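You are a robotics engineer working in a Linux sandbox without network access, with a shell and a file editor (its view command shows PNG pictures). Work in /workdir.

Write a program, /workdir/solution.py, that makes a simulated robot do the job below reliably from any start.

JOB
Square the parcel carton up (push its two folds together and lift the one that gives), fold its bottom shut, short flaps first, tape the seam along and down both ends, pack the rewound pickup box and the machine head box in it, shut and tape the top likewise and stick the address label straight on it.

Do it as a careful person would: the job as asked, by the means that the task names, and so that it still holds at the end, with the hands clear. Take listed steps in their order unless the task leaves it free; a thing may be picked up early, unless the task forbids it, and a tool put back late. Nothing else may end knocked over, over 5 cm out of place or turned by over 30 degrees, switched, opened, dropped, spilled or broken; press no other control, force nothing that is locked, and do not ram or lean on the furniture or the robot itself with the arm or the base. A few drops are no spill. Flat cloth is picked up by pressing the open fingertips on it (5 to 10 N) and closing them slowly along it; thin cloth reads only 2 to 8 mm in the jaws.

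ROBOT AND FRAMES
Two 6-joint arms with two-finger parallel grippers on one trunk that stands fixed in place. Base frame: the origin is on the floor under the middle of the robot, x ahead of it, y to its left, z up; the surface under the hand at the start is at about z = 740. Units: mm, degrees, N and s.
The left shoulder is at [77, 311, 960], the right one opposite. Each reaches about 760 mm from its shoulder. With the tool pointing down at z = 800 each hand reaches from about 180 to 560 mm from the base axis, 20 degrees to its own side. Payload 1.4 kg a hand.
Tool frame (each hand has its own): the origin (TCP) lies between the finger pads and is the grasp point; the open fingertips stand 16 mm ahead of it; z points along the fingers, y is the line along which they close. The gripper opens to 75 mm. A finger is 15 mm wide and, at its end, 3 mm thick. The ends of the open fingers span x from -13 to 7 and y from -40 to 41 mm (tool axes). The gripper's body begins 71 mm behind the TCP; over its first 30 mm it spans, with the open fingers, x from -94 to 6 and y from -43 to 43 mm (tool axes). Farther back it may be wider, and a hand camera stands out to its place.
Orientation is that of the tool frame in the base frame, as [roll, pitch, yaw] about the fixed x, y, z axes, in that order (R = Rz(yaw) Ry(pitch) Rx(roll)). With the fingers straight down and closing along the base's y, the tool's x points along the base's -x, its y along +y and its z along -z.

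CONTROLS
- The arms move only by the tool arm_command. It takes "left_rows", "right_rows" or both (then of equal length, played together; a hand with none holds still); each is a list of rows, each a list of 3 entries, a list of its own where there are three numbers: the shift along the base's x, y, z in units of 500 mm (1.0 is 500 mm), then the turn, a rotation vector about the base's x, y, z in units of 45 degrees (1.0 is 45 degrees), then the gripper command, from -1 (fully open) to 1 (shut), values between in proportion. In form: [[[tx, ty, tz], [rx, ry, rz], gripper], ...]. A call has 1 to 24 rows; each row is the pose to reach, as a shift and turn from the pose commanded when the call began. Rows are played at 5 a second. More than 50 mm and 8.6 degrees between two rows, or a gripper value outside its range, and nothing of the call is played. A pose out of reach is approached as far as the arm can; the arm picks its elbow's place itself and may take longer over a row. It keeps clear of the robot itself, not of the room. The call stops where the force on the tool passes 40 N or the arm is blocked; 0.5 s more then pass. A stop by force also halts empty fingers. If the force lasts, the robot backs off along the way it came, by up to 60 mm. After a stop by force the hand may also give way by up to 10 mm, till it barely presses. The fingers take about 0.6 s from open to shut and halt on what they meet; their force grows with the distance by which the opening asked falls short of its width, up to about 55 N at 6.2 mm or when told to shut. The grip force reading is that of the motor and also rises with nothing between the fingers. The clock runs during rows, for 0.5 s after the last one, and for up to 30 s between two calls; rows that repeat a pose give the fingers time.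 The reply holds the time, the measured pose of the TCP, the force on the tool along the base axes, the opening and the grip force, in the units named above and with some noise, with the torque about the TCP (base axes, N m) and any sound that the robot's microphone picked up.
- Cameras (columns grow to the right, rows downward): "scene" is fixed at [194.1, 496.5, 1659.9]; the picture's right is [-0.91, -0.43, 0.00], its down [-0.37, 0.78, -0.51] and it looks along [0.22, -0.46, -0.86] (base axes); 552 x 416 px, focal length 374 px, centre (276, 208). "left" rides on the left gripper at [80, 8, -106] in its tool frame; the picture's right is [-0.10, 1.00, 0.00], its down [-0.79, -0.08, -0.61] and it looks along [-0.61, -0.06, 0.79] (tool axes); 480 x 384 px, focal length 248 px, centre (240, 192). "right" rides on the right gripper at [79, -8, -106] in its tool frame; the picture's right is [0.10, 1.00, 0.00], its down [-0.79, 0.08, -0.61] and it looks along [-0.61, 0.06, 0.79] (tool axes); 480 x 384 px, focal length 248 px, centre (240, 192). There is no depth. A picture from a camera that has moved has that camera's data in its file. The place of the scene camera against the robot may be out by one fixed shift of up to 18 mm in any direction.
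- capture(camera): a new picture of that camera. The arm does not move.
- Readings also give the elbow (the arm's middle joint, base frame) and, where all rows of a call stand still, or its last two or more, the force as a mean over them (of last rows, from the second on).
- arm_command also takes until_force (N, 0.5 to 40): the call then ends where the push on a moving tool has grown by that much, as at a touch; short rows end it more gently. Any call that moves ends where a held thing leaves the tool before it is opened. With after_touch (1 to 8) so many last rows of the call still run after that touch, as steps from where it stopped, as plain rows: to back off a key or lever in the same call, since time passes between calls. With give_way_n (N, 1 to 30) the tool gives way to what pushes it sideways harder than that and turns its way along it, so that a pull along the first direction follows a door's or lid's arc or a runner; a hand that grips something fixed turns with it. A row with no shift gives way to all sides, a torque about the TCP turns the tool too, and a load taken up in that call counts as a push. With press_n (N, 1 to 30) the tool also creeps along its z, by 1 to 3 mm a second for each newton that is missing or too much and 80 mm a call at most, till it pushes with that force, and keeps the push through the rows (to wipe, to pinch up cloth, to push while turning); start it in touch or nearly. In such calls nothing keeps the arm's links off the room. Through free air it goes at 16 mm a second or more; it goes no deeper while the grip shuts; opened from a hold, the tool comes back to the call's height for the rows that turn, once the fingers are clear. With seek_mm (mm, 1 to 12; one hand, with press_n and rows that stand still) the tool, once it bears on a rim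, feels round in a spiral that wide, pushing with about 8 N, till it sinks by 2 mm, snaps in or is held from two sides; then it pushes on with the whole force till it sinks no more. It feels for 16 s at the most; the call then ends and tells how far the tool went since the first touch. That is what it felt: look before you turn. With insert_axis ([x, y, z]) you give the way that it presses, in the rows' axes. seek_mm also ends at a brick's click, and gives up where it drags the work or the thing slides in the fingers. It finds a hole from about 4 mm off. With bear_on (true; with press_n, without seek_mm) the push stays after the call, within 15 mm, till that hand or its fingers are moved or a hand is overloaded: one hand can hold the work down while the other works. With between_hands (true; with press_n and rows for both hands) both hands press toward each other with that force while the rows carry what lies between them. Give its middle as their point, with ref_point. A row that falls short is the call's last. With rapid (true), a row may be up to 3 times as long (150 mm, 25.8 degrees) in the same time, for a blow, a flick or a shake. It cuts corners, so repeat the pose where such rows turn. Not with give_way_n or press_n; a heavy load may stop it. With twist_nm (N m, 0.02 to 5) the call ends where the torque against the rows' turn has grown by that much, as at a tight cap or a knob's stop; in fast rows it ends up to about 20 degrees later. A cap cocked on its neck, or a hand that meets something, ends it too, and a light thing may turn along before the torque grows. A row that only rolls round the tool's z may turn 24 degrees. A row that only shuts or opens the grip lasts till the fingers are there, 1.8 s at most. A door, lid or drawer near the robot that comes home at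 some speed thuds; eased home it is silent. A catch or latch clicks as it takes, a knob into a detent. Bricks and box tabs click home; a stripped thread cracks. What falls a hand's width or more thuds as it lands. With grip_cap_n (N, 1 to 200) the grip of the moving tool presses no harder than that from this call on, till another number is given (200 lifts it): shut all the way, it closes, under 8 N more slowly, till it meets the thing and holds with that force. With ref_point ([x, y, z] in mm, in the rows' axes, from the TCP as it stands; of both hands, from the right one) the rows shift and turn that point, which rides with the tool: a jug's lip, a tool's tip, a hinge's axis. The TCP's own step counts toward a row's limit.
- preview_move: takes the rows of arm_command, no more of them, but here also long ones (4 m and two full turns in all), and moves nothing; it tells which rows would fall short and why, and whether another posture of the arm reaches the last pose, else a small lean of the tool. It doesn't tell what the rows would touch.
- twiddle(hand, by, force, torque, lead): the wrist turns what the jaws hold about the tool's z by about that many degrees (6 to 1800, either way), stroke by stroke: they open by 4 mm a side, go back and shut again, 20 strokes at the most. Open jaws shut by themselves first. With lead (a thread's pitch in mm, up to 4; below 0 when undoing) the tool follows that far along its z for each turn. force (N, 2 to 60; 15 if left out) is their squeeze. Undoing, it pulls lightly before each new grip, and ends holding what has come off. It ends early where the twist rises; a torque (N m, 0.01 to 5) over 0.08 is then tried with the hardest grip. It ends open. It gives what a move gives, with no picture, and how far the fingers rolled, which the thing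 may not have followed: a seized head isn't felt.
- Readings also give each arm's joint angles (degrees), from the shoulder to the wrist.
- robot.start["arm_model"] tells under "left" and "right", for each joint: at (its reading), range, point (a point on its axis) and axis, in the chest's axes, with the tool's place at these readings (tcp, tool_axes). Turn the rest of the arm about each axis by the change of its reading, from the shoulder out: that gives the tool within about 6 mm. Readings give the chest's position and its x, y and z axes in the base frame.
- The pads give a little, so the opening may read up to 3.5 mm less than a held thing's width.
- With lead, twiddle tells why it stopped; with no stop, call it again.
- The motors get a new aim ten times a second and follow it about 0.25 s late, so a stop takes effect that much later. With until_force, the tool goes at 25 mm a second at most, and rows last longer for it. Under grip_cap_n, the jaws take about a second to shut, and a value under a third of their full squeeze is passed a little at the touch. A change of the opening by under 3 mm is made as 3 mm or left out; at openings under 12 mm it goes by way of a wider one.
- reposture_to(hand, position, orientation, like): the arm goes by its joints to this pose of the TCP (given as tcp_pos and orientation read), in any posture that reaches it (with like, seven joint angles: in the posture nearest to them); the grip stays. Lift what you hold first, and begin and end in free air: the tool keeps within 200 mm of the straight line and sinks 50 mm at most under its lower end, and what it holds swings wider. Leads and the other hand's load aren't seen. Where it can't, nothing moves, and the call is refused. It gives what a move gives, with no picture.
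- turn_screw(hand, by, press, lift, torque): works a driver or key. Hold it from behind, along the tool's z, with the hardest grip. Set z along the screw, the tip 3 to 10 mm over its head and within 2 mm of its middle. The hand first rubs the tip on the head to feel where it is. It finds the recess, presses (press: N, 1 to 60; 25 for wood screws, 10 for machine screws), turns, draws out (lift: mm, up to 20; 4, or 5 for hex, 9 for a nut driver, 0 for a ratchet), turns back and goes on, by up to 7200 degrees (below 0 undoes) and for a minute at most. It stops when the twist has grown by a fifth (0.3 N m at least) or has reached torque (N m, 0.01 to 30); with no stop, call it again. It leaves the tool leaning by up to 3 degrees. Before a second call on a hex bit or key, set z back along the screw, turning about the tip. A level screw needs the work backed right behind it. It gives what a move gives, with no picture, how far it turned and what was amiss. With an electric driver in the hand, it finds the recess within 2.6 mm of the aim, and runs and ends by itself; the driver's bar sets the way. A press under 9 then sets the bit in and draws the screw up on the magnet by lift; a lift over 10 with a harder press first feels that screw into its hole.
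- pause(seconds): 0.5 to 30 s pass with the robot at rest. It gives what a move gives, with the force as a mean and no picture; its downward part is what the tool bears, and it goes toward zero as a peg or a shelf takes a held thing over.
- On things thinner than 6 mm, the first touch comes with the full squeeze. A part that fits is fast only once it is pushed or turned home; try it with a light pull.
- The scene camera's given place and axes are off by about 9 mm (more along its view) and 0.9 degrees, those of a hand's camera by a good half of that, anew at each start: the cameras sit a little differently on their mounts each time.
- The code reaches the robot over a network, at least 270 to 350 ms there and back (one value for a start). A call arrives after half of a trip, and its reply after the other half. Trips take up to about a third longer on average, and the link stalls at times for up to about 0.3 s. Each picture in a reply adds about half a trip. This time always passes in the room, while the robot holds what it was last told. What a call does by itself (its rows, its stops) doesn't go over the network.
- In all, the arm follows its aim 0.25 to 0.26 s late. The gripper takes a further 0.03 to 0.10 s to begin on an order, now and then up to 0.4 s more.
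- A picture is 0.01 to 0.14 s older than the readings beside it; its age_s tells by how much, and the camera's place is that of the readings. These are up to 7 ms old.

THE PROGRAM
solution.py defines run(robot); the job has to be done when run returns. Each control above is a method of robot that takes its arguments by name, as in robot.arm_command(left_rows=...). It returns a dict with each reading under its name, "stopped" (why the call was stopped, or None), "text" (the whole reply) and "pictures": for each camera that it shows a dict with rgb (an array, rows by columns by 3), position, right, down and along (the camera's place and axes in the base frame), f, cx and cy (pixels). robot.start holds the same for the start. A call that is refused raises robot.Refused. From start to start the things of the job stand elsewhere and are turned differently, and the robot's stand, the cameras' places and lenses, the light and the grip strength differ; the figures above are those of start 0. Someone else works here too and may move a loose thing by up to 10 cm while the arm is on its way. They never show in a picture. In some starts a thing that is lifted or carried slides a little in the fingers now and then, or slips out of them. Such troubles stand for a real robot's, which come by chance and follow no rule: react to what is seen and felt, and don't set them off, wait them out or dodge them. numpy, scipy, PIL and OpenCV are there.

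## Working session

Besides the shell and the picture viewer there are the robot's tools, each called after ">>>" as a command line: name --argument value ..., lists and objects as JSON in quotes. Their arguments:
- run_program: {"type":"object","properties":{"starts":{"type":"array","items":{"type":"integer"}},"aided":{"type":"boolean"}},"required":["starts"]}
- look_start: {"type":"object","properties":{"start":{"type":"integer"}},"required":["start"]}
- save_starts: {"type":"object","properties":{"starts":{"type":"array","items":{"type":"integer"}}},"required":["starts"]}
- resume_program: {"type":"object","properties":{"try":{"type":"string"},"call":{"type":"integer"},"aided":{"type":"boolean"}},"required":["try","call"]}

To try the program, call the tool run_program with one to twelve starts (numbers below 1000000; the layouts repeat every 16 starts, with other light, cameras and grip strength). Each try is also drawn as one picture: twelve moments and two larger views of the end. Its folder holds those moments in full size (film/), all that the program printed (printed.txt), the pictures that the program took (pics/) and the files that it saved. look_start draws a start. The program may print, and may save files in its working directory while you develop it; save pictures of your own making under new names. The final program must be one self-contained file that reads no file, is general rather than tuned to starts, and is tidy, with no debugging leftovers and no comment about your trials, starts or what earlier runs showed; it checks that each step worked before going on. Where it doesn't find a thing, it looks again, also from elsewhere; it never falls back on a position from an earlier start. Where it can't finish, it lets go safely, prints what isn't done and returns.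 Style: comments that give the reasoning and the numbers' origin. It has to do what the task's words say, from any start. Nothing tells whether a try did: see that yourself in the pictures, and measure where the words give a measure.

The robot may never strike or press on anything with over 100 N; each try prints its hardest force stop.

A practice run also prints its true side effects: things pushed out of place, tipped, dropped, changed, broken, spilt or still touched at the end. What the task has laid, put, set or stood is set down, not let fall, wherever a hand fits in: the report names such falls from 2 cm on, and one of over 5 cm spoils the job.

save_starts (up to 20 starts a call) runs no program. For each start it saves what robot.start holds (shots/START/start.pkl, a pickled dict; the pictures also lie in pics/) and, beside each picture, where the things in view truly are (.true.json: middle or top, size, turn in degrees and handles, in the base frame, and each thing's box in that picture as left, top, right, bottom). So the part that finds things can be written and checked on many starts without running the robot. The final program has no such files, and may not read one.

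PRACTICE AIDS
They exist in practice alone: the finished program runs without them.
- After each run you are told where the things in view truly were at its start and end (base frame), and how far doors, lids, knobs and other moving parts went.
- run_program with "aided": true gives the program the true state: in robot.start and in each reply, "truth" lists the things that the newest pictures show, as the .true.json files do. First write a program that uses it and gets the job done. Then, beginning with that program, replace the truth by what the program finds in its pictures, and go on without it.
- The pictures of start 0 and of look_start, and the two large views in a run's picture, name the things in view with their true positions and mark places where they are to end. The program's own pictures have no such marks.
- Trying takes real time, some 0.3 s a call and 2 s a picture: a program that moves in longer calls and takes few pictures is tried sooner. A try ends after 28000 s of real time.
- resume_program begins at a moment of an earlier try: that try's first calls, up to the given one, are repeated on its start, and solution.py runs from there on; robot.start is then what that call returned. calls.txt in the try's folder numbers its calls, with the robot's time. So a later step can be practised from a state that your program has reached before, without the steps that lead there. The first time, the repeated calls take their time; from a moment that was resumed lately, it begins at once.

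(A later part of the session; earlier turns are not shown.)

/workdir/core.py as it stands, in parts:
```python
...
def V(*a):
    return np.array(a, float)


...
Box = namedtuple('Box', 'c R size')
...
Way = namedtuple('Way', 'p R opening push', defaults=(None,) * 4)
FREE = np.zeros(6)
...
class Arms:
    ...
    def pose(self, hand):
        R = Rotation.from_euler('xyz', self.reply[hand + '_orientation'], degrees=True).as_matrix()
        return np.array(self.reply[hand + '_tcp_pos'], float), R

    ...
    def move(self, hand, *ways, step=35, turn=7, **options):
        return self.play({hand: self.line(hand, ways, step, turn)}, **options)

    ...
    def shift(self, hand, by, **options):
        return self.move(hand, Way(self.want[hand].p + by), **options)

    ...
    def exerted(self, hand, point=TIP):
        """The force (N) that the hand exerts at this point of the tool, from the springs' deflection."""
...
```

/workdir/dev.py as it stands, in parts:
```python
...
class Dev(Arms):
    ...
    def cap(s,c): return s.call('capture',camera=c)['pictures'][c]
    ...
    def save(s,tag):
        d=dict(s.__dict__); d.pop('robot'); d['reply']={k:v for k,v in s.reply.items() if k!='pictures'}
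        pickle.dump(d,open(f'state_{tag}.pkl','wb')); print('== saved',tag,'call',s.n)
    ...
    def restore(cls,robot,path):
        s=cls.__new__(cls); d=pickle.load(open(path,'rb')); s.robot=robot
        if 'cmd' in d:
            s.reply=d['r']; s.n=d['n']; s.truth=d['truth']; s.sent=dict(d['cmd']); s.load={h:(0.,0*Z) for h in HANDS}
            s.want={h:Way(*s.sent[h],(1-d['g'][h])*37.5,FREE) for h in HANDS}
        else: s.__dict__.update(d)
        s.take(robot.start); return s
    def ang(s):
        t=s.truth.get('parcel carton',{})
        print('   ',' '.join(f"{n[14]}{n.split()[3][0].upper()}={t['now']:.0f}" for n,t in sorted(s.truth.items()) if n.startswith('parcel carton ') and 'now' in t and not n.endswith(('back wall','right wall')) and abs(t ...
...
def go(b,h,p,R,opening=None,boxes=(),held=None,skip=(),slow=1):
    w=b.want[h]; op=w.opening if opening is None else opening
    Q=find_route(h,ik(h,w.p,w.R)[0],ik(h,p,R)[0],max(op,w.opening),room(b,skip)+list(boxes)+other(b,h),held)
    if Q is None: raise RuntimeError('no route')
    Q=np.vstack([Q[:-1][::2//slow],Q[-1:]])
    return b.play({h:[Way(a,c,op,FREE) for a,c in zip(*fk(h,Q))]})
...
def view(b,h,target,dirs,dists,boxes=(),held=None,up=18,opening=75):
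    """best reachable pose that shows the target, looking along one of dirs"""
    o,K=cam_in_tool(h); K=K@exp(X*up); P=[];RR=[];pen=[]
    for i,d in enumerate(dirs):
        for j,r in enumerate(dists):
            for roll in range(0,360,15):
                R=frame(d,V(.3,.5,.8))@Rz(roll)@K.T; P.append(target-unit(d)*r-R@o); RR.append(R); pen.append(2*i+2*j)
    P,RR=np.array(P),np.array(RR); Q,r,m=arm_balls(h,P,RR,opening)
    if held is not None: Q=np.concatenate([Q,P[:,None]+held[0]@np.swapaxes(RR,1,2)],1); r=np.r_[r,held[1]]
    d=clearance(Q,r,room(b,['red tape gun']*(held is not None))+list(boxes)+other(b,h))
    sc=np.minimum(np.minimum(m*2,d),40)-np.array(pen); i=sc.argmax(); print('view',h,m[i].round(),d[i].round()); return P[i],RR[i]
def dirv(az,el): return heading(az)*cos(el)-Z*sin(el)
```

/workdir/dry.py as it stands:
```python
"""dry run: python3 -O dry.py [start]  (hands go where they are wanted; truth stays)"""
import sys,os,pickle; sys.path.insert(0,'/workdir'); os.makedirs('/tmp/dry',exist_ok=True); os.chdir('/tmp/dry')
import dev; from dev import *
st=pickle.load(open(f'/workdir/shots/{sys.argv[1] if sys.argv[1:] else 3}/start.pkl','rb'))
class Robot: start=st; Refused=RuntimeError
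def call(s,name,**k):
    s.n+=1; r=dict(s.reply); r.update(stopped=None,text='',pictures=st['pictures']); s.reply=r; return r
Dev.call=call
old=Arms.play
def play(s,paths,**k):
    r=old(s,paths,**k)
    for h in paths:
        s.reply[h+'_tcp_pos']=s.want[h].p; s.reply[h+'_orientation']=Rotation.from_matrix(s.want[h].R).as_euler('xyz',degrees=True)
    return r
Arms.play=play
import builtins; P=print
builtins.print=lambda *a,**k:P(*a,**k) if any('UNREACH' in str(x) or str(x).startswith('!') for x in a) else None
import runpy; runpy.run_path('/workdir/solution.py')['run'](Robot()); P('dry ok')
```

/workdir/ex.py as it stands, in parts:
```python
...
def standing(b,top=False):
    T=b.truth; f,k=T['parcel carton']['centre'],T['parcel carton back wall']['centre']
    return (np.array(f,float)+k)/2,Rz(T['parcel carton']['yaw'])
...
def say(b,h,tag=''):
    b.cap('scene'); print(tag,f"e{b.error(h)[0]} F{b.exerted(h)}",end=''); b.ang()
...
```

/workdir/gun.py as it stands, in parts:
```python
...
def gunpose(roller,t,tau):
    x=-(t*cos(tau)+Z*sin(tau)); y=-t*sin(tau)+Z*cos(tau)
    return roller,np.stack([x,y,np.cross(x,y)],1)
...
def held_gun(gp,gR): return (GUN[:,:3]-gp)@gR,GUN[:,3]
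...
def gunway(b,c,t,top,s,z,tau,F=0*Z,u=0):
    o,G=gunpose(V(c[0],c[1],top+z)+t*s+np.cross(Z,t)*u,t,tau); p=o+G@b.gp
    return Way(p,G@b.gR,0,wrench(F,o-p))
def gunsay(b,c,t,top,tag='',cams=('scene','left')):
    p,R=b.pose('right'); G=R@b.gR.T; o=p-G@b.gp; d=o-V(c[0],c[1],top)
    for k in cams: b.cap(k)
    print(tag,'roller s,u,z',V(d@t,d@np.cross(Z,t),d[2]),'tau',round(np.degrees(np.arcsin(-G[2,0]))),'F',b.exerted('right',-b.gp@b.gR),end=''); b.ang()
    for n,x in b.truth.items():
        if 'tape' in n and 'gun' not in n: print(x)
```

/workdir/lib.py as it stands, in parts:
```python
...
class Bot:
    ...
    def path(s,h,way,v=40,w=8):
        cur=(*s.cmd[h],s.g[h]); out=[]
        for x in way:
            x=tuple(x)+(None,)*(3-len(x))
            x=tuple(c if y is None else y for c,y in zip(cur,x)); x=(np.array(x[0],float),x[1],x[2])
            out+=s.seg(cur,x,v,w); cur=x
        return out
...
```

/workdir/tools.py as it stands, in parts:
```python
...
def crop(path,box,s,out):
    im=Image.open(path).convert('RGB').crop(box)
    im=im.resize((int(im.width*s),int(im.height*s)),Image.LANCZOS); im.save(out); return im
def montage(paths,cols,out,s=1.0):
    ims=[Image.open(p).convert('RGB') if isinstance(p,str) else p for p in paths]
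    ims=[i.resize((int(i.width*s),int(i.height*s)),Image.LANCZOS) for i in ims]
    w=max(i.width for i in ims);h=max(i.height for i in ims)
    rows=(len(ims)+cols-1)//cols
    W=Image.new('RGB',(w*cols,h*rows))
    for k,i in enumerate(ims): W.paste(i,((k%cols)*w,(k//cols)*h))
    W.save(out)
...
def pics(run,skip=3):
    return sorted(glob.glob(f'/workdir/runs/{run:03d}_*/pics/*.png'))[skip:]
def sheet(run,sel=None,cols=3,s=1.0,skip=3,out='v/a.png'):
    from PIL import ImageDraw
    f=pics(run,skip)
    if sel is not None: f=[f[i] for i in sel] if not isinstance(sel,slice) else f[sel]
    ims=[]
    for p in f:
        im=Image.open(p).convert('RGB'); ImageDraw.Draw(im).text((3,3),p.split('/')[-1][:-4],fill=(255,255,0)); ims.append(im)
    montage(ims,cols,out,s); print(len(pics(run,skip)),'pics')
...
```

View /workdir/v/a.png

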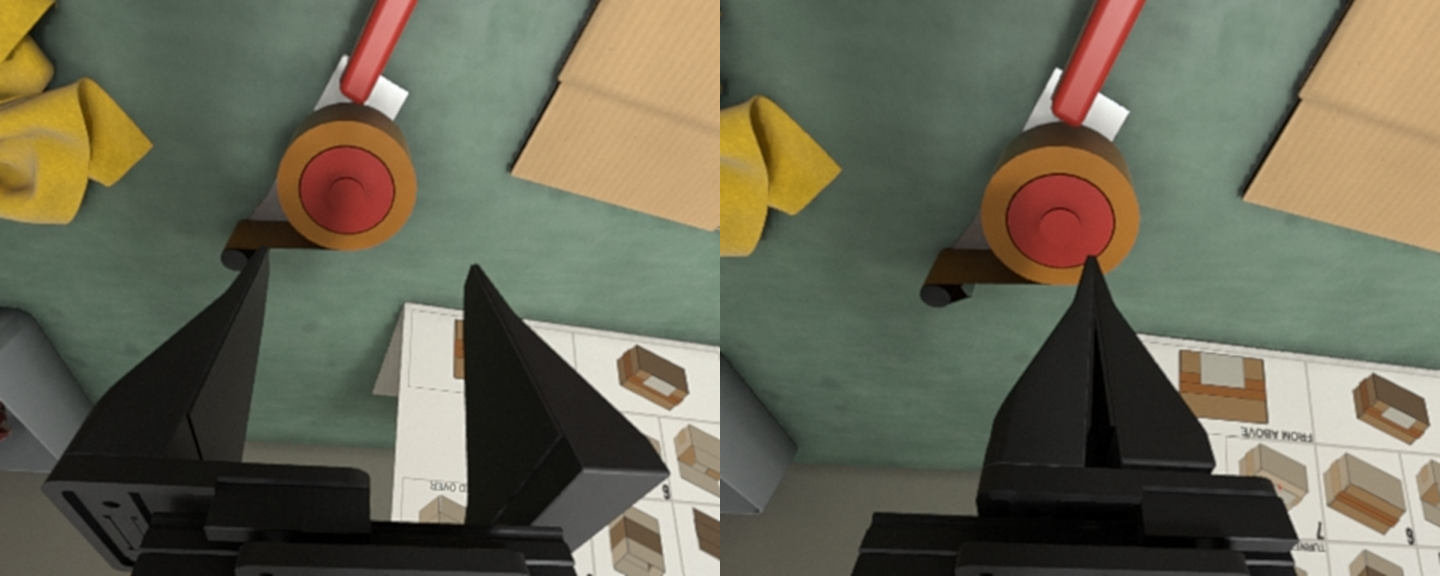

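```bash
cd /workdir; cat >> gun.py <<'E'
def roller(b):
    p,R=b.pose('right'); G=R@b.gR.T; return p-G@b.gp,G
def roll_on(b,c,t,top,steps,n,tag='',look=False,gain=.8,cap=6):
    """steps: lists of (s,z,tau,N); n = direction of the press; tangential feed-forward follows what is exerted"""
    T=np.eye(3)-np.outer(n,n); ft=T@b.want['right'].push[:3]
    for st in steps:
        b.move('right',*[gunway(b,c,t,top,s,z,tau,n*N+ft,getattr(b,'du',0)) for s,z,tau,N in st],step=8)
        F=b.exerted('right',-b.gp@b.gR)-b.F0; ft=ft+gain*(T@F-ft); ft*=min(1,cap/max(np.linalg.norm(ft),1e-6))
        o,G=roller(b); d=o-V(c[0],c[1],top); u=np.cross(Z,t)
        print(f'#{b.n}',tag,st[-1],'at',V(d@t,d@u,d[2]),'tau',round(np.degrees(np.arcsin(-G[2,0]))),'F',V(F@t,F@u,F[2]),end='')
        if look: b.cap('scene'); b.ang()
        else: print()
E
python3 - <<'E'
import re
s=open('/workdir/dev.py').read()
s=s.replace("sc=np.minimum(np.minimum(m*2,d),40)-np.array(pen);","sc=np.minimum(np.minimum(m*3,d),40)-np.array(pen)-500*(m<3);")
open('/workdir/dev.py','w').write(s)
E
cat > solution.py <<'E'
import sys; sys.path.insert(0,'/workdir')
from gun import *
def run(robot):
    b=Dev.restore(robot,'/workdir/runs/048_start3/state_wall.pkl'); b.verbose=False; h='right'
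    c,C=standing(b); t=-C[:,0]; top=919; CB=[Box(c-Z*37,C,(230,160,180))]
    W=lambda *a,**k:gunway(b,c,t,top,*a,**k); S=lambda tag,cams=('scene','left'):gunsay(b,c,t,top,tag,cams)
    b.F0=0*Z
    b.move(h,W(-150,-60,80),step=8)
    roll_on(b,c,t,top,[[(-124,-60,80,0),(-124,-60,80,1.5)],[(-124,-40,80,1.5)],[(-124,-20,80,1.5)],[(-124,0,80,1.5)]],t,'wall')
    b.move(h,W(-124,16,76),W(-108,18,70),step=8); S('over'); b.save('over')
    roll_on(b,c,t,top,[[(-108,11,70,2)],[(-90,11,70,2)],[(-70,11,70,2)],[(-50,11,70,2)]],-Z,'top'); S('top'); b.save('top')
    b.move('left',Way(push=FREE)); b.shift('left',V(0,40,50)); say(b,'left','released')
    p,R=view(b,'left',V(c[0],c[1],top),[dirv(a,e) for e in(35,25) for a in(-60,-75,-45)],[420,380,340],CB); go(b,'left',p,R,75,CB); S('free'); b.save('free')
    roll_on(b,c,t,top,[[(-30,11,65,3)],[(-10,11,60,3)],[(10,11,55,3)]],-Z,'free',True); b.save('mid')
    for tau in 45,37,29,21:
        b.move(h,W(10,11,tau,-Z*3),turn=3); S(tau,['scene'])
    b.move(h,W(10,50,45,0*Z),step=10); b.move(h,W(-60,130,70),W(-220,80,80),step=20); S('up')
    p,R=view(b,'right',V(c[0],c[1],top-30)-t*113,[dirv(a,e) for e in(30,45,15) for a in(90,75,60,45)],[300,260,350],CB,held_gun(b.gp,b.gR),opening=20)
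    go(b,h,p,R,0,CB,held_gun(b.gp,b.gR),skip=['red tape gun']); b.cap('right'); b.cap('scene')
E
python3 -O dry.py
```

```text
dry ok
```

>>> resume_program --try "048_start3" --call 177 --aided true

```text
start 3: the program crashed; ended at 396 s after 24 calls; force stops 0; side effects: tape gun is still touched; picture: runs/051_start3/film.png
truly, at the start (base frame, mm): parcel carton middle [375.0, -42.0, 742.0], turned -99.0 degrees; rewound pickup box middle [441.0, 300.0, 772.0], turned 10.0 degrees; parcel carton inside top [331.0, -35.0, 818.0], turned -99.0 degrees; machine head box middle [458.0, 211.0, 769.0], turned 10.0 degrees; address label middle [602.0, 283.0, 827.0], turned -80.0 degrees; parcel carton front bottom flap middle [288.0, -28.0, 742.0], turned to 0.0 degrees (shut 90.0, open 0.0); parcel carton left bottom flap middle [297.0, 6.0, 748.0], turned to 0.0 degrees (shut 90.0, open 0.0); parcel carton left wall middle [381.0, -7.0, 748.0], turned to 2.0 degrees (shut 90.0, open 0.0); parcel carton back bottom flap middle [264.0, -176.0, 751.0], turned to 0.0 degrees (shut 90.0, open 0.0); parcel carton back wall middle [352.0, -190.0, 751.0], turned to 178.0 degrees (shut 90.0, open 0.0); parcel carton front top flap middle [463.0, -56.0, 742.0], turned to 0.0 degrees (shut 90.0, open 0.0); parcel carton left top flap middle [465.0, -20.0, 748.0], turned to 0.0 degrees (shut 90.0, open 0.0); parcel carton back top flap middle [439.0, -204.0, 751.0], turned to 0.0 degrees (shut 90.0, open 0.0); olive work board middle [536.0, 271.0, 746.0], turned -80.0 degrees; label feeder middle [628.0, 288.0, 789.0], turned -80.0 degrees; red tape gun middle [434.0, -450.0, 769.0], turned -22.0 degrees
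truly, at the end (base frame, mm): parcel carton middle [309.0, -193.0, 866.0], turned -89.0 degrees; rewound pickup box middle [441.0, 300.0, 772.0], turned 10.0 degrees; parcel carton inside top [386.0, -192.0, 911.0], turned -89.0 degrees; machine head box middle [458.0, 211.0, 769.0], turned 10.0 degrees; address label middle [602.0, 283.0, 827.0], turned -80.0 degrees; red tape gun middle [381.0, -187.0, 1081.0], turned -80.0 degrees; parcel carton left bottom flap middle [384.0, -119.0, 913.0], turned to 89.7 degrees (shut 90.0, open 0.0); parcel carton front bottom flap middle [347.0, -192.0, 918.0], turned to 89.4 degrees (shut 90.0, open 0.0); parcel carton back bottom flap middle [425.0, -193.0, 917.0], turned to 89.9 degrees (shut 90.0, open 0.0); parcel carton right bottom flap middle [388.0, -267.0, 913.0], turned to 89.7 degrees (shut 90.0, open 0.0); parcel carton left wall middle [384.0, -81.0, 866.0], turned to 89.1 degrees (shut 90.0, open 0.0); parcel carton back wall middle [463.0, -193.0, 866.0], turned to 90.9 degrees (shut 90.0, open 0.0); parcel carton left top flap middle [384.0, -81.0, 782.0], turned to 0.5 degrees (shut 90.0, open 0.0); parcel carton front top flap middle [310.0, -193.0, 778.0], turned to 1.6 degrees (shut 90.0, open 0.0)
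truly, parts that move: parcel carton front bottom flap turns from 90 (shut) to 0 (open) degrees: 0 at the start, 0 to 89.4 on the way, 89.4 at the end; parcel carton left bottom flap turns from 90 (shut) to 0 (open) degrees: 0 at the start, 0 to 90 on the way, 89.7 at the end; parcel carton left wall turns from 90 (shut) to 0 (open) degrees: 2 at the start, 2 to 89.1 on the way, 89.1 at the end; parcel carton back bottom flap turns from 90 (shut) to 0 (open) degrees: 0 at the start, 0 to 90.3 on the way, 89.9 at the end; parcel carton back wall turns from 90 (shut) to 0 (open) degrees: 178 at the start, 90.9 to 178 on the way, 90.9 at the end; parcel carton front top flap turns from 90 (shut) to 0 (open) degrees: 0 at the start, 0 to 4.5 on the way, 1.6 at the end; parcel carton left top flap turns from 90 (shut) to 0 (open) degrees: 0 at the start, 0 to 0.6 on the way, 0.5 at the end; parcel carton back top flap turns from 90 (shut) to 0 (open) degrees: 0 at the start, 0 to 0 on the way, 0 at the end
 tau 80 F [1.4 2.1 2.2]
#182 wall (-124, 0, 80, 1.5) at [-118.8   -0.5    1. ] tau 81 F [1.1 2.  1.8]
over roller s,u,z [-108.9    0.7   16.6] tau 70 F [-0.5  0.   0.7]    bB=90 bT=-3 fB=89 fT=4 lB=90 lW=89 rB=90 [306, -193, 866] -89.0 90
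== saved over call 185
  #186 NOTE None ['heard: rip']
#186 top (-108, 11, 70, 2) at [-115.7    4.8    8.1] tau 69 F [ 0.5  0.1 -1.3]
#187 top (-90, 11, 70, 2) at [-111.3    6.8    9.4] tau 67 F [ 2.5  1.4 -0.7]
  #188 NOTE None ['heard: rip']
#188 top (-70, 11, 70, 2) at [-54.8  -5.9  11.9] tau 72 F [ 1.1  1.9 -1.5]
#189 top (-50, 11, 70, 2) at [-42.9  -3.2  12.3] tau 71 F [ 0.9  1.9 -2.1]
top roller s,u,z [-42.9  -3.2  12.3] tau 71 F [-1.9  0.8 -2.1]    bB=90 bT=-3 fB=89 fT=4 lB=90 lW=89 rB=90 [306, -193, 866] -89.0 90
== saved top call 191
released e[ 0.8  2.3 -2.8] F[-0.1 -0.1  0.3]    bB=90 bT=-3 fB=89 lB=90 lW=89 rB=90 [308, -193, 866] -89.0 90
view left 29.0 54.0
free roller s,u,z [-42.1  -3.3  12.5] tau 71 F [-1.7  0.8 -2.2]    bB=90 bT=-3 fB=89 lB=90 lW=89 rB=90 [308, -193, 866] -89.0 90
== saved free call 197
  #198 NOTE None ['heard: rip']
#198 free (-30, 11, 65, 3) at [-26.7  -3.2  13.5] tau 66 F [ 1.2  2.  -3.4]    bB=90 bT=-3 fB=89 lB=90 lW=89 rB=90 [309, -193, 866] -89.0 90
  #200 NOTE None ['right hand out of reach, approached as far as the arm can: row 4 (row 4: the arm would meet the other arm; short by 5.0 mm and 1.0 degrees)', 'heard: rip']
Traceback (most recent call last):
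  File "solution.py", line 14, in run
    roll_on(b,c,t,top,[[(-30,11,65,3)],[(-10,11,60,3)],[(10,11,55,3)]],-Z,'free',True); b.save('mid')
    ~~~~~~~^^^^^^^^^^^^^^^^^^^^^^^^^^^^^^^^^^^^^^^^^^^^^^^^^^^^^^^^^^^^^^^^^^^^^^^^^^^
  File "/workdir/gun.py", line 32, in roll_on
    b.move('right',*[gunway(b,c,t,top,s,z,tau,n*N+ft,getattr(b,'du',0)) for s,z,tau,N in st],step=8)
    ~~~~~~^^^^^^^^^^^^^^^^^^^^^^^^^^^^^^^^^^^^^^^^^^^^^^^^^^^^^^^^^^^^^^^^^^^^^^^^^^^^^^^^^^^^^^^^^^
  File "/workdir/core.py", line 363, in move
    return self.play({hand: self.line(hand, ways, step, turn)}, **options)
           ~~~~~~~~~^^^^^^^^^^^^^^^^^^^^^^^^^^^^^^^^^^^^^^^^^^^^^^^^^^^^^^
  File "/workdir/dev.py", line 22, in play
    if r and s.strict: raise RuntimeError(r)
                       ^^^^^^^^^^^^^^^^^^^^^
RuntimeError: out of reach
```

```bash
cd /workdir; head -5 runs/051_start3/printed.txt; python3 -c "
from tools import *
sheet(51,skip=0,sel=slice(-5,None),cols=3,s=0.9)
"
```

```text
#179 wall (-124, -60, 80, 1.5) at [-123.1   -2.3  -59.7] tau 80 F [1.4 0.9 0.9]
#180 wall (-124, -40, 80, 1.5) at [-122.9   -2.   -41.3] tau 80 F [1.5 2.3 2.5]
#181 wall (-124, -20, 80, 1.5) at [-123.     1.2  -20.9] tau 80 F [1.4 2.1 2.2]
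#182 wall (-124, 0, 80, 1.5) at [-118.8   -0.5    1. ] tau 81 F [1.1 2.  1.8]
over roller s,u,z [-108.9    0.7   16.6] tau 70 F [-0.5  0.   0.7]    bB=90 bT=-3 fB=89 fT=4 lB=90 lW=89 rB=90 [306, -193, 866] -89.0 90
9 pics
```

View /workdir/v/a.png

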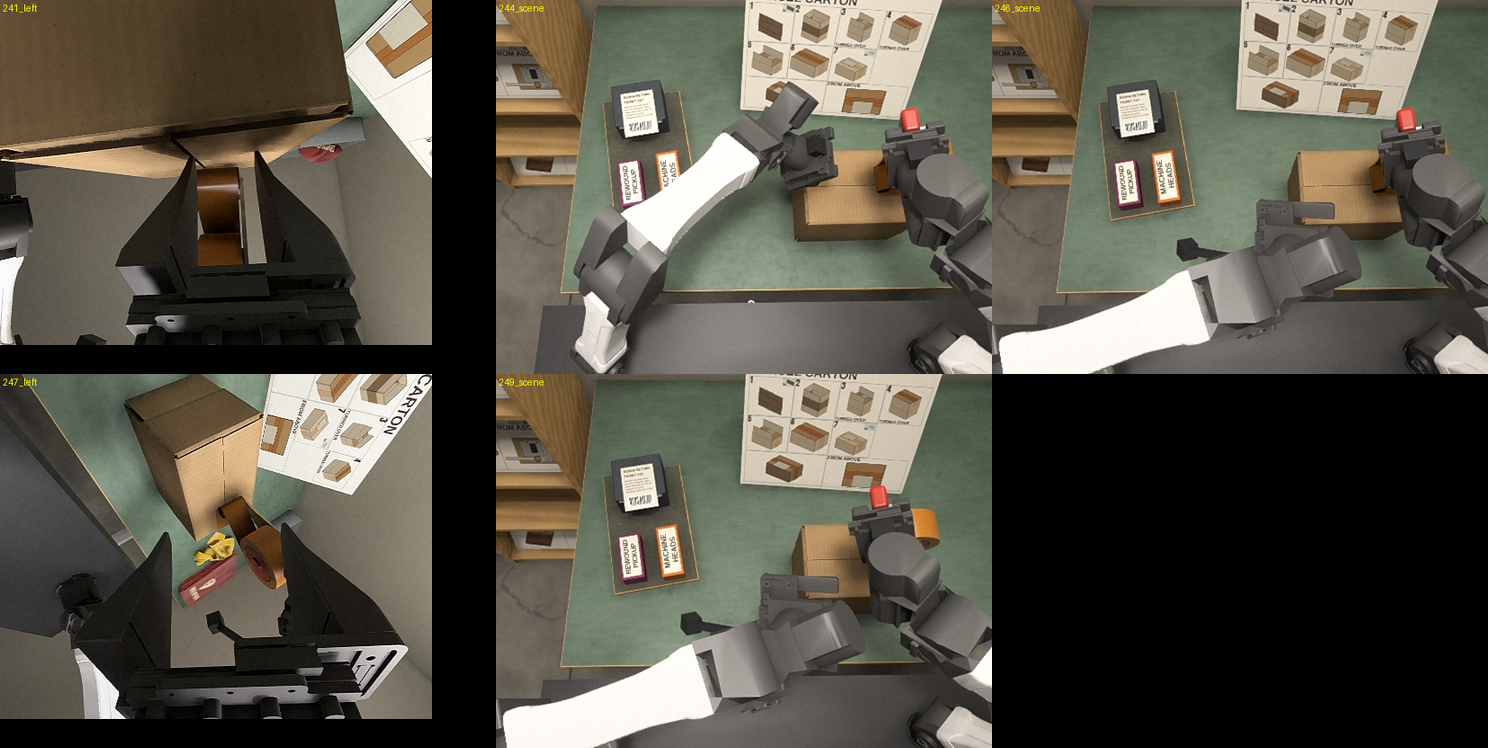

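```bash
cd /workdir; cat > solution.py <<'E'
import sys; sys.path.insert(0,'/workdir')
from gun import *
def run(robot):
    b=Dev.restore(robot,'/workdir/runs/051_start3/state_free.pkl'); b.verbose=False; h='right'
    c,C=standing(b); t=-C[:,0]; top=919; CB=[Box(c-Z*37,C,(230,160,180))]
    W=lambda *a,**k:gunway(b,c,t,top,*a,**k); S=lambda tag,cams=('scene','left'):gunsay(b,c,t,top,tag,cams)
    p,R=view(b,'left',V(c[0],c[1]+60,top-30),[dirv(a,e) for e in(25,15,35) for a in(-90,-75,-105)],[480,440],CB); go(b,'left',p,R,75,CB); print(p); S('free')
    roll_on(b,c,t,top,[[(-10,11,65,2)],[(30,11,60,2)],[(70,11,52,2)],[(105,11,46,2)]],-Z,'free',True); S('end'); b.save('end')
    b.move(h,W(118,12,45,t*1.),W(130,8,44,0*Z),W(130,-8,43),step=6); S('round')
    roll_on(b,c,t,top,[[(124,-10,42,1.5)],[(124,-30,42,1.5)],[(124,-55,42,1.5)]],-t,'wall2',True); S('down'); b.save('down')
E
python3 -O dry.py; python3 - <<'E'
import sys; sys.path.insert(0,'/workdir')
from gun import *
# which tau cuts at the last wall?
print([ (tau, (gunpose(0*Z,X,tau)[1]@V(-11,24,0)).round(), (gunpose(0*Z,X,tau)[1]@V(-107,60,0)).round()) for tau in (80,60,45,30,0,-20,-45)])
E
```

```text
dry ok
[(80, array([-22.,   0.,  15.]), array([-41.,   0., 116.])), (60, array([-15.,   0.,  22.]), array([  2.,   0., 123.])), (45, array([-9.,  0., 25.]), array([ 33.,   0., 118.])), (30, array([-2.,  0., 26.]), array([ 63.,   0., 105.])), (0, array([11.,  0., 24.]), array([107.,   0.,  60.])), (-20, array([19.,  0., 19.]), array([121.,   0.,  20.])), (-45, array([25.,  0.,  9.]), array([118.,   0., -33.]))]
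```

```bash
cd /workdir; cat >> solution.py <<'E'
    for tau in 50,58,66,74:
        b.move(h,W(124,-55,tau,-t*1.5),turn=3); S(tau,['left'])
    b.move(h,W(160,-50,66,0*Z),step=10); S('off',['left']); b.move(h,W(170,30,66),step=15); S('up',['left']); b.save('cut')
    b.move(h,W(150,60,80),W(-100,70,85),W(-220,60,85),step=25); S('away')
    p,R=view(b,'right',V(c[0],c[1],top-30)-t*113,[dirv(a,e) for e in(30,45,15) for a in(90,75,60,45)],[300,260,350],CB,held_gun(b.gp,b.gR),opening=20)
    go(b,h,p,R,0,CB,held_gun(b.gp,b.gR),skip=['red tape gun']); b.cap('right'); b.cap('scene')
E
python3 -O dry.py
```

```text
dry ok
```

>>> resume_program --try "051_start3" --call 197 --aided true

```text
start 3: the program crashed; ended at 414 s after 15 calls; force stops 0; side effects: tape gun is still touched; picture: runs/052_start3/film.png
truly, at the start (base frame, mm): parcel carton middle [375.0, -42.0, 742.0], turned -99.0 degrees; rewound pickup box middle [441.0, 300.0, 772.0], turned 10.0 degrees; parcel carton inside top [331.0, -35.0, 818.0], turned -99.0 degrees; machine head box middle [458.0, 211.0, 769.0], turned 10.0 degrees; address label middle [602.0, 283.0, 827.0], turned -80.0 degrees; parcel carton front bottom flap middle [288.0, -28.0, 742.0], turned to 0.0 degrees (shut 90.0, open 0.0); parcel carton left bottom flap middle [297.0, 6.0, 748.0], turned to 0.0 degrees (shut 90.0, open 0.0); parcel carton left wall middle [381.0, -7.0, 748.0], turned to 2.0 degrees (shut 90.0, open 0.0); parcel carton back bottom flap middle [264.0, -176.0, 751.0], turned to 0.0 degrees (shut 90.0, open 0.0); parcel carton back wall middle [352.0, -190.0, 751.0], turned to 178.0 degrees (shut 90.0, open 0.0); parcel carton front top flap middle [463.0, -56.0,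 742.0], turned to 0.0 degrees (shut 90.0, open 0.0); parcel carton left top flap middle [465.0, -20.0, 748.0], turned to 0.0 degrees (shut 90.0, open 0.0); parcel carton back top flap middle [439.0, -204.0, 751.0], turned to 0.0 degrees (shut 90.0, open 0.0); olive work board middle [536.0, 271.0, 746.0], turned -80.0 degrees; label feeder middle [628.0, 288.0, 789.0], turned -80.0 degrees; red tape gun middle [434.0, -450.0, 769.0], turned -22.0 degrees
truly, at the end (base frame, mm): parcel carton middle [309.0, -193.0, 866.0], turned -89.0 degrees; rewound pickup box middle [441.0, 300.0, 772.0], turned 10.0 degrees; parcel carton inside top [386.0, -192.0, 911.0], turned -89.0 degrees; machine head box middle [458.0, 211.0, 769.0], turned 10.0 degrees; address label middle [602.0, 283.0, 827.0], turned -80.0 degrees; red tape gun middle [381.0, 3.0, 1043.0], turned -86.0 degrees; parcel carton left bottom flap middle [384.0, -119.0, 913.0], turned to 89.7 degrees (shut 90.0, open 0.0); parcel carton left wall middle [384.0, -81.0, 866.0], turned to 89.1 degrees (shut 90.0, open 0.0); parcel carton front bottom flap middle [347.0, -192.0, 918.0], turned to 89.4 degrees (shut 90.0, open 0.0); parcel carton back bottom flap middle [424.0, -193.0, 917.0], turned to 89.8 degrees (shut 90.0, open 0.0); parcel carton left top flap middle [384.0, -81.0, 782.0], turned to 0.5 degrees (shut 90.0, open 0.0); parcel carton back wall middle [463.0, -193.0, 866.0], turned to 90.9 degrees (shut 90.0, open 0.0); parcel carton right bottom flap middle [388.0, -267.0, 913.0], turned to 89.7 degrees (shut 90.0, open 0.0); olive work board middle [536.0, 271.0, 746.0], turned -80.0 degrees; parcel carton front top flap middle [310.0, -193.0, 778.0], turned to 1.7 degrees (shut 90.0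, open 0.0); parcel carton back top flap middle [463.0, -193.0, 778.0], turned to -0.3 degrees (shut 90.0, open 0.0)
truly, parts that move: parcel carton front bottom flap turns from 90 (shut) to 0 (open) degrees: 0 at the start, 0 to 89.4 on the way, 89.4 at the end; parcel carton left bottom flap turns from 90 (shut) to 0 (open) degrees: 0 at the start, 0 to 90 on the way, 89.7 at the end; parcel carton left wall turns from 90 (shut) to 0 (open) degrees: 2 at the start, 2 to 89.1 on the way, 89.1 at the end; parcel carton back bottom flap turns from 90 (shut) to 0 (open) degrees: 0 at the start, 0 to 90.3 on the way, 89.8 at the end; parcel carton back wall turns from 90 (shut) to 0 (open) degrees: 178 at the start, 90.9 to 178 on the way, 90.9 at the end; parcel carton front top flap turns from 90 (shut) to 0 (open) degrees: 0 at the start, 0 to 4.5 on the way, 1.7 at the end; parcel carton left top flap turns from 90 (shut) to 0 (open) degrees: 0 at the start, 0 to 0.6 on the way, 0.5 at the end; parcel carton back top flap turns from 90 (shut) to 0 (open) degrees: 0 at the start, -0.4 to 0 on the way, -0.3 at the end
view left 21.0 224.0
[ 365.2  172.4 1069.4]
free roller s,u,z [-42.1  -1.6  12.2] tau 71 F [-2.   0.8 -2. ]    bB=90 fB=89 lB=90 lW=89 rB=90 [309, -193, 866] -89.0 90
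  #201 NOTE None ['heard: rip']
#201 free (-10, 11, 65, 2) at [-3.7 -3.7 13.8] tau 66 F [ 0.9  1.8 -2.7]    bB=90 fB=89 lB=90 lW=89 rB=90 [309, -193, 866] -89.0 90
  #203 NOTE None ['heard: rip']
#203 free (30, 11, 60, 2) at [28.3 -1.3 15.7] tau 60 F [ 0.8  1.8 -3.4]    bB=90 fB=89 lB=90 lW=89 rB=90 [309, -193, 866] -89.0 90
  #205 NOTE None ['heard: rip, rip']
#205 free (70, 11, 52, 2) at [59.9  1.  18.1] tau 50 F [ 1.   2.5 -3.6]    bB=90 fB=89 lB=90 lW=89 rB=90 [309, -193, 866] -89.0 90
  #207 NOTE None ['heard: rip']
#207 free (105, 11, 46, 2) at [96.8  3.6 20. ] tau 44 F [ 0.3  0.2 -4. ]    bB=90 fB=89 lB=90 lW=89 rB=90 [309, -193, 866] -89.0 90
end roller s,u,z [96.8  3.6 20. ] tau 44 F [-0.2  0.3 -4. ]    bB=90 fB=89 lB=90 lW=89 rB=90 [309, -193, 866] -89.0 90
== saved end call 210
  #211 NOTE None ['right hand out of reach, approached as far as the arm can: row 10 (row 10: the arm would meet the other arm; short by 6.0 mm and 0.0 degrees)']
Traceback (most recent call last):
  File "solution.py", line 9, in run
    b.move(h,W(118,12,45,t*1.),W(130,8,44,0*Z),W(130,-8,43),step=6); S('round')
    ~~~~~~^^^^^^^^^^^^^^^^^^^^^^^^^^^^^^^^^^^^^^^^^^^^^^^^^^^^^^^^^
  File "/workdir/core.py", line 363, in move
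    return self.play({hand: self.line(hand, ways, step, turn)}, **options)
           ~~~~~~~~~^^^^^^^^^^^^^^^^^^^^^^^^^^^^^^^^^^^^^^^^^^^^^^^^^^^^^^
  File "/workdir/dev.py", line 22, in play
    if r and s.strict: raise RuntimeError(r)
                       ^^^^^^^^^^^^^^^^^^^^^
RuntimeError: out of reach
```

```bash
cd /workdir; cat > solution.py <<'E'
import sys; sys.path.insert(0,'/workdir')
from gun import *
def run(robot):
    b=Dev.restore(robot,'/workdir/runs/052_start3/state_end.pkl'); b.verbose=False; h='right'
    c,C=standing(b); t=-C[:,0]; top=919; CB=[Box(c-Z*37,C,(230,160,180))]
    W=lambda *a,**k:gunway(b,c,t,top,*a,**k); S=lambda tag,cams=('scene','left'):gunsay(b,c,t,top,tag,cams)
    b.shift('left',V(20,130,-90))
    b.move(h,W(112,18,45,-Z*1),W(135,12,44,0*Z),W(138,-5,43),step=6); S('round')
    roll_on(b,c,t,top,[[(124,-8,42,1.5)],[(124,-30,42,1.5)],[(124,-55,42,1.5)]],-t,'wall2',True); S('down'); b.save('down')
    for tau in 50,58,66,74:
        b.move(h,W(124,-55,tau,-t*1.5),turn=3); S(tau,['left'])
    b.move(h,W(160,-50,66,0*Z),step=10); S('off',['left']); b.move(h,W(170,30,66),step=15); S('up',['left']); b.save('cut')
    b.move(h,W(150,60,80),W(-100,70,85),W(-220,60,85),step=25); S('away')
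    p,R=view(b,'right',V(c[0],c[1],top-30)-t*113,[dirv(a,e) for e in(30,45,15) for a in(90,75,60,45)],[300,260,350],CB,held_gun(b.gp,b.gR),opening=20)
    go(b,h,p,R,0,CB,held_gun(b.gp,b.gR),skip=['red tape gun']); b.cap('right'); b.cap('scene')
E
python3 -O dry.py
```

```text
  UNREACHABLE left 4 5 [ 19.   7. 103.  76. -48. 130.] -12.0
dry ok
```

>>> resume_program --try "052_start3" --call 210 --aided true

```text
start 3: the program ran to its end; ended at 447 s after 30 calls; force stops 0; side effects: tape gun is still touched; picture: runs/053_start3/film.png
truly, at the start (base frame, mm): parcel carton middle [375.0, -42.0, 742.0], turned -99.0 degrees; rewound pickup box middle [441.0, 300.0, 772.0], turned 10.0 degrees; parcel carton inside top [331.0, -35.0, 818.0], turned -99.0 degrees; machine head box middle [458.0, 211.0, 769.0], turned 10.0 degrees; address label middle [602.0, 283.0, 827.0], turned -80.0 degrees; parcel carton front bottom flap middle [288.0, -28.0, 742.0], turned to 0.0 degrees (shut 90.0, open 0.0); parcel carton left bottom flap middle [297.0, 6.0, 748.0], turned to 0.0 degrees (shut 90.0, open 0.0); parcel carton left wall middle [381.0, -7.0, 748.0], turned to 2.0 degrees (shut 90.0, open 0.0); parcel carton back bottom flap middle [264.0, -176.0, 751.0], turned to 0.0 degrees (shut 90.0, open 0.0); parcel carton back wall middle [352.0, -190.0, 751.0], turned to 178.0 degrees (shut 90.0, open 0.0); parcel carton front top flap middle [463.0, -56.0, 742.0], turned to 0.0 degrees (shut 90.0, open 0.0); parcel carton left top flap middle [465.0, -20.0, 748.0], turned to 0.0 degrees (shut 90.0, open 0.0); parcel carton back top flap middle [439.0, -204.0, 751.0], turned to 0.0 degrees (shut 90.0, open 0.0); olive work board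 middle [536.0, 271.0, 746.0], turned -80.0 degrees; label feeder middle [628.0, 288.0, 789.0], turned -80.0 degrees; red tape gun middle [434.0, -450.0, 769.0], turned -22.0 degrees
truly, at the end (base frame, mm): parcel carton middle [309.0, -230.0, 866.0], turned -87.0 degrees; rewound pickup box middle [441.0, 300.0, 772.0], turned 10.0 degrees; parcel carton inside top [386.0, -225.0, 911.0], turned -87.0 degrees; machine head box middle [458.0, 211.0, 769.0], turned 10.0 degrees; address label middle [602.0, 283.0, 827.0], turned -80.0 degrees; red tape gun middle [338.0, -427.0, 942.0], turned -97.0 degrees; parcel carton right bottom flap middle [391.0, -300.0, 913.0], turned to 89.7 degrees (shut 90.0, open 0.0); parcel carton right wall middle [393.0, -338.0, 866.0], turned to 89.1 degrees (shut 90.0, open 0.0); parcel carton front bottom flap middle [347.0, -228.0, 918.0], turned to 89.3 degrees (shut 90.0, open 0.0); parcel carton back bottom flap middle [425.0, -225.0, 917.0], turned to 89.6 degrees (shut 90.0, open 0.0); parcel carton back wall middle [463.0, -223.0, 866.0], turned to 90.9 degrees (shut 90.0, open 0.0); parcel carton left bottom flap middle [381.0, -153.0, 913.0], turned to 89.7 degrees (shut 90.0, open 0.0); parcel carton front top flap middle [310.0, -230.0, 778.0], turned to 1.3 degrees (shut 90.0, open 0.0); olive work board middle [536.0, 271.0, 746.0], turned -80.0 degrees; parcel carton back top flap middle [463.0, -223.0, 778.0], turned to -0.3 degrees (shut 90.0, open 0.0); parcel carton left wall middle [379.0, -115.0, 866.0], turned to 89.1 degrees (shut 90.0, open 0.0)
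truly, parts that move: parcel carton front bottom flap turns from 90 (shut) to 0 (open) degrees: 0 at the start, 0 to 89.4 on the way, 89.3 at the end; parcel carton left bottom flap turns from 90 (shut) to 0 (open) degrees: 0 at the start, 0 to 89.7 on the way, 89.7 at the end; parcel carton left wall turns from 90 (shut) to 0 (open) degrees: 2 at the start, 2 to 89.1 on the way, 89.1 at the end; parcel carton back bottom flap turns from 90 (shut) to 0 (open) degrees: 0 at the start, 0 to 89.9 on the way, 89.6 at the end; parcel carton back wall turns from 90 (shut) to 0 (open) degrees: 178 at the start, 90.9 to 178 on the way, 90.9 at the end; parcel carton front top flap turns from 90 (shut) to 0 (open) degrees: 0 at the start, 0 to 2.2 on the way, 1.3 at the end; parcel carton left top flap turns from 90 (shut) to 0 (open) degrees: 0 at the start, 0 to 0.5 on the way, 0.5 at the end; parcel carton back top flap turns from 90 (shut) to 0 (open) degrees: 0 at the start, -0.3 to 0 on the way, -0.3 at the end
  UNREACHABLE left 4 5 [ 19.   7. 103.  76. -48. 130.] -12.0
round roller s,u,z [136.4  -2.1  -1.6] tau 43 F [-1.2 -0.6 -0.9]    bB=90 fB=89 lB=90 lW=89 rB=90 [309, -193, 866] -89.0 90
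#215 wall2 (124, -8, 42, 1.5) at [110.2   2.7  -2.7] tau 39 F [-0.4 -0.1  0. ]    bB=90 fB=89 lB=90 lW=89 rB=90 [308, -206, 866] -88.0 90
#217 wall2 (124, -30, 42, 1.5) at [109.9   2.3 -24.7] tau 39 F [-0.4  0.4  0. ]    bB=90 fB=89 lB=90 lW=89 rB=90 [308, -206, 866] -88.0 90
#219 wall2 (124, -55, 42, 1.5) at [109.8   1.5 -45. ] tau 39 F [-0.8 -0.1 -0.8]    bB=90 fB=89 lB=90 lW=89 rB=90 [308, -207, 866] -88.0 90
down roller s,u,z [109.8   1.5 -45. ] tau 39 F [ 0.2 -0.8 -0.8]    bB=90 fB=89 lB=90 lW=89 rB=90 [308, -207, 866] -88.0 90
== saved down call 222
50 roller s,u,z [105.6   2.1 -49.4] tau 46 F [-0.7 -0.2 -0.1]    bB=90 fB=89 lB=90 lW=89 rB=90 [308, -210, 866] -88.0 90
58 roller s,u,z [104.4   0.4 -51.3] tau 54 F [-1.7 -0.1  0.1]    bB=90 fB=89 lB=90 lW=89 rB=90 [308, -215, 866] -87.0 90
66 roller s,u,z [104.5  -0.9 -52. ] tau 62 F [-1.6 -0.1 -0.1]    bB=90 fB=89 lB=90 lW=89 rB=90 [309, -223, 866] -87.0 90
74 roller s,u,z [109.   -1.7 -52.3] tau 71 F [-0.9 -0.4 -0.7]    bB=90 fB=89 lB=90 lW=89 rB=90 [309, -230, 866] -87.0 90
  #231 NOTE None ['heard: snap']
off roller s,u,z [158.9  -0.1 -49.6] tau 66 F [-0.4 -0.1 -0.1]    bB=90 fB=89 lB=90 lW=89 rB=90 [309, -230, 866] -87.0 90
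up roller s,u,z [169.4  -1.3  31.3] tau 66 F [-0.3 -0.1 -0.3]    bB=90 fB=89 lB=90 lW=89 rB=90 [309, -230, 866] -87.0 90
== saved cut call 234
away roller s,u,z [-219.7   -0.3   55.5] tau 85 F [-1.8 -0.1  2. ]    bB=90 fB=89 lB=90 lW=89 rB=90 [309, -230, 866] -87.0 90
view right 17.0 49.0
```

```bash
cd /workdir; ls runs/053_start3/pics | grep png | tr '\n' ' '; python3 -c "
from tools import *
f=pics(53,0); f=[x for x in f if 'scene' not in x]+f[-1:]
montage([f[i] for i in (1,2,3,5,6,7,-3,-2,-1)],3,'v/a.png',1.0)
"
```

```text
264_left.png 268_scene.png 269_left.png 271_scene.png 273_scene.png 275_scene.png 276_scene.png 277_left.png 279_left.png 281_left.png 283_left.png 285_left.png 287_left.png 289_left.png 291_scene.png 292_left.png 294_right.png 295_scene.png 
```

View /workdir/v/a.png

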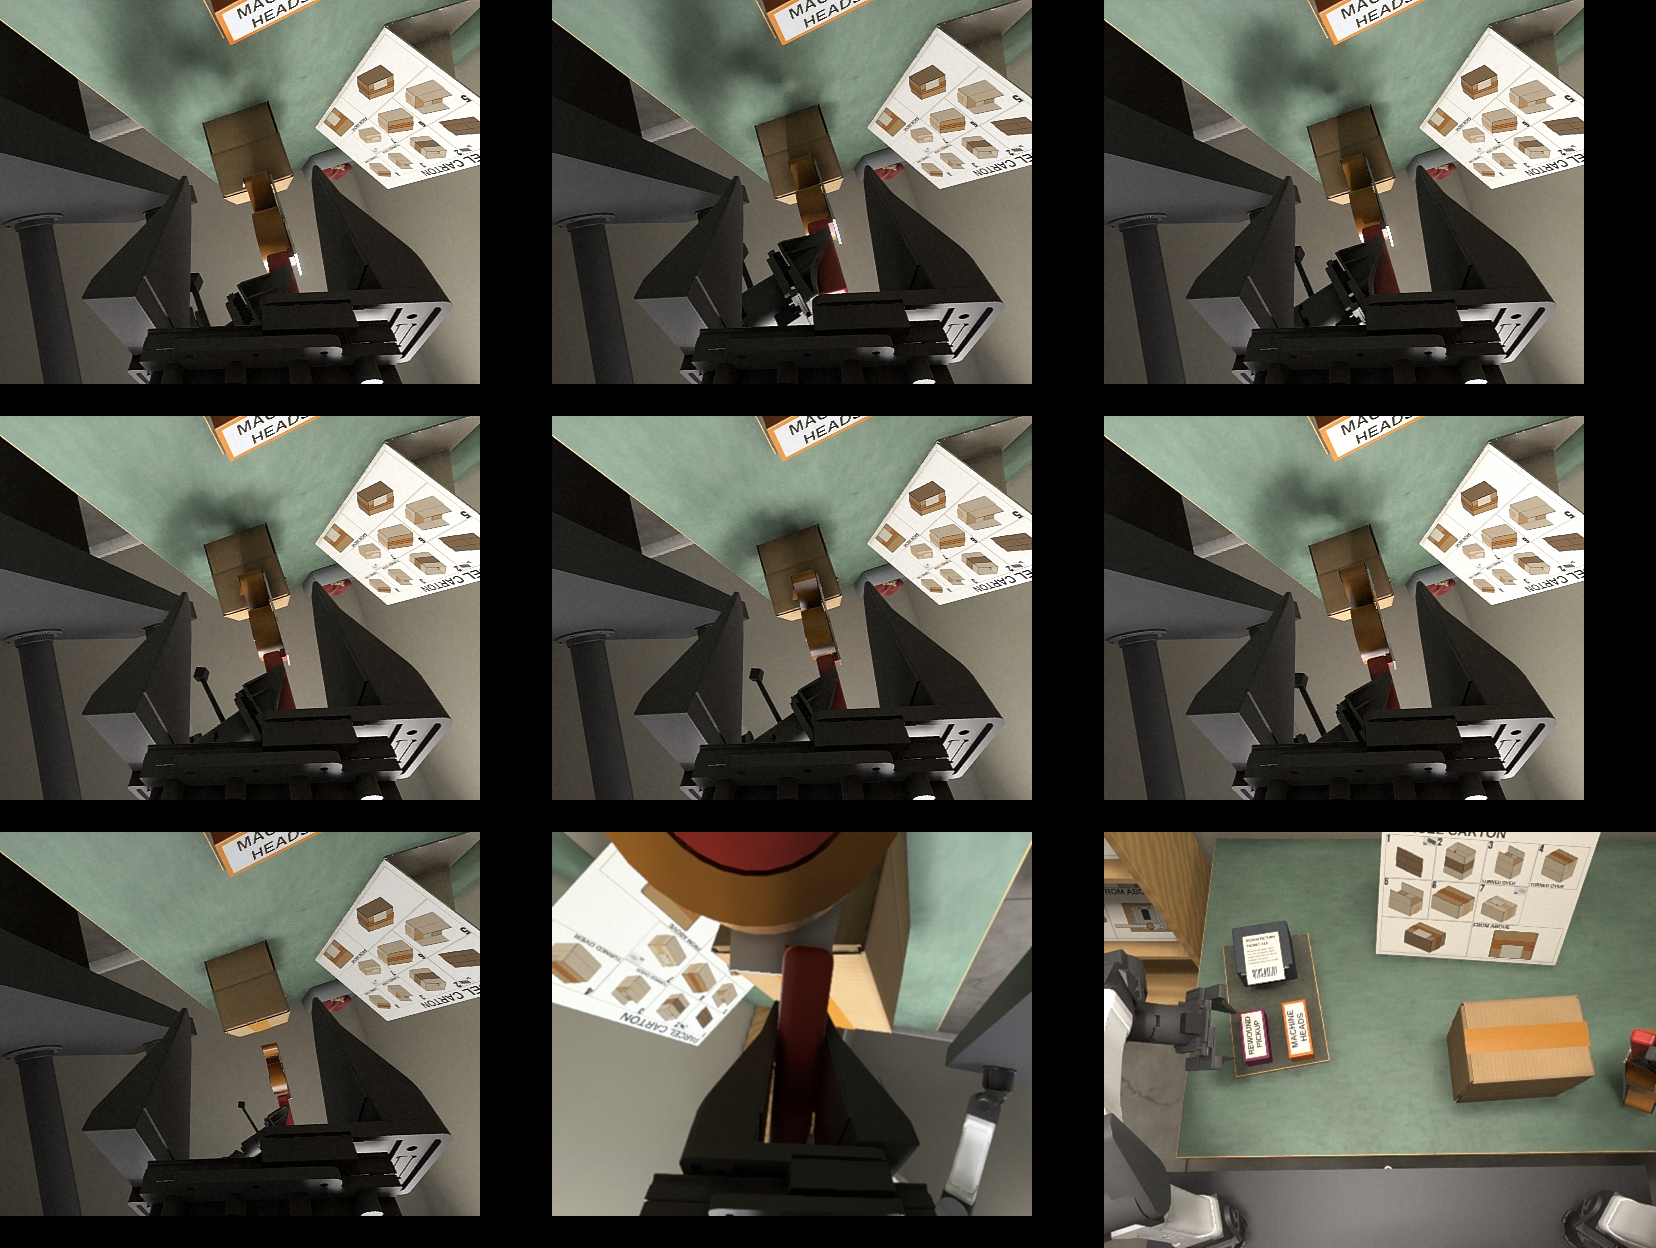

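```bash
cd /workdir; python3 -c "
from tools import *
a=crop('runs/053_start3/pics/295_scene.png',(330,150,510,290),4,'v/x.png')
b=crop('runs/053_start3/pics/294_right.png',(160,70,380,220),3.5,'v/x.png')
c=crop('runs/053_start3/pics/292_left.png',(190,100,310,240),4,'v/x.png')
montage([a,b,c],3,'v/a.png',0.8)
"
```

```text
(no output)
```

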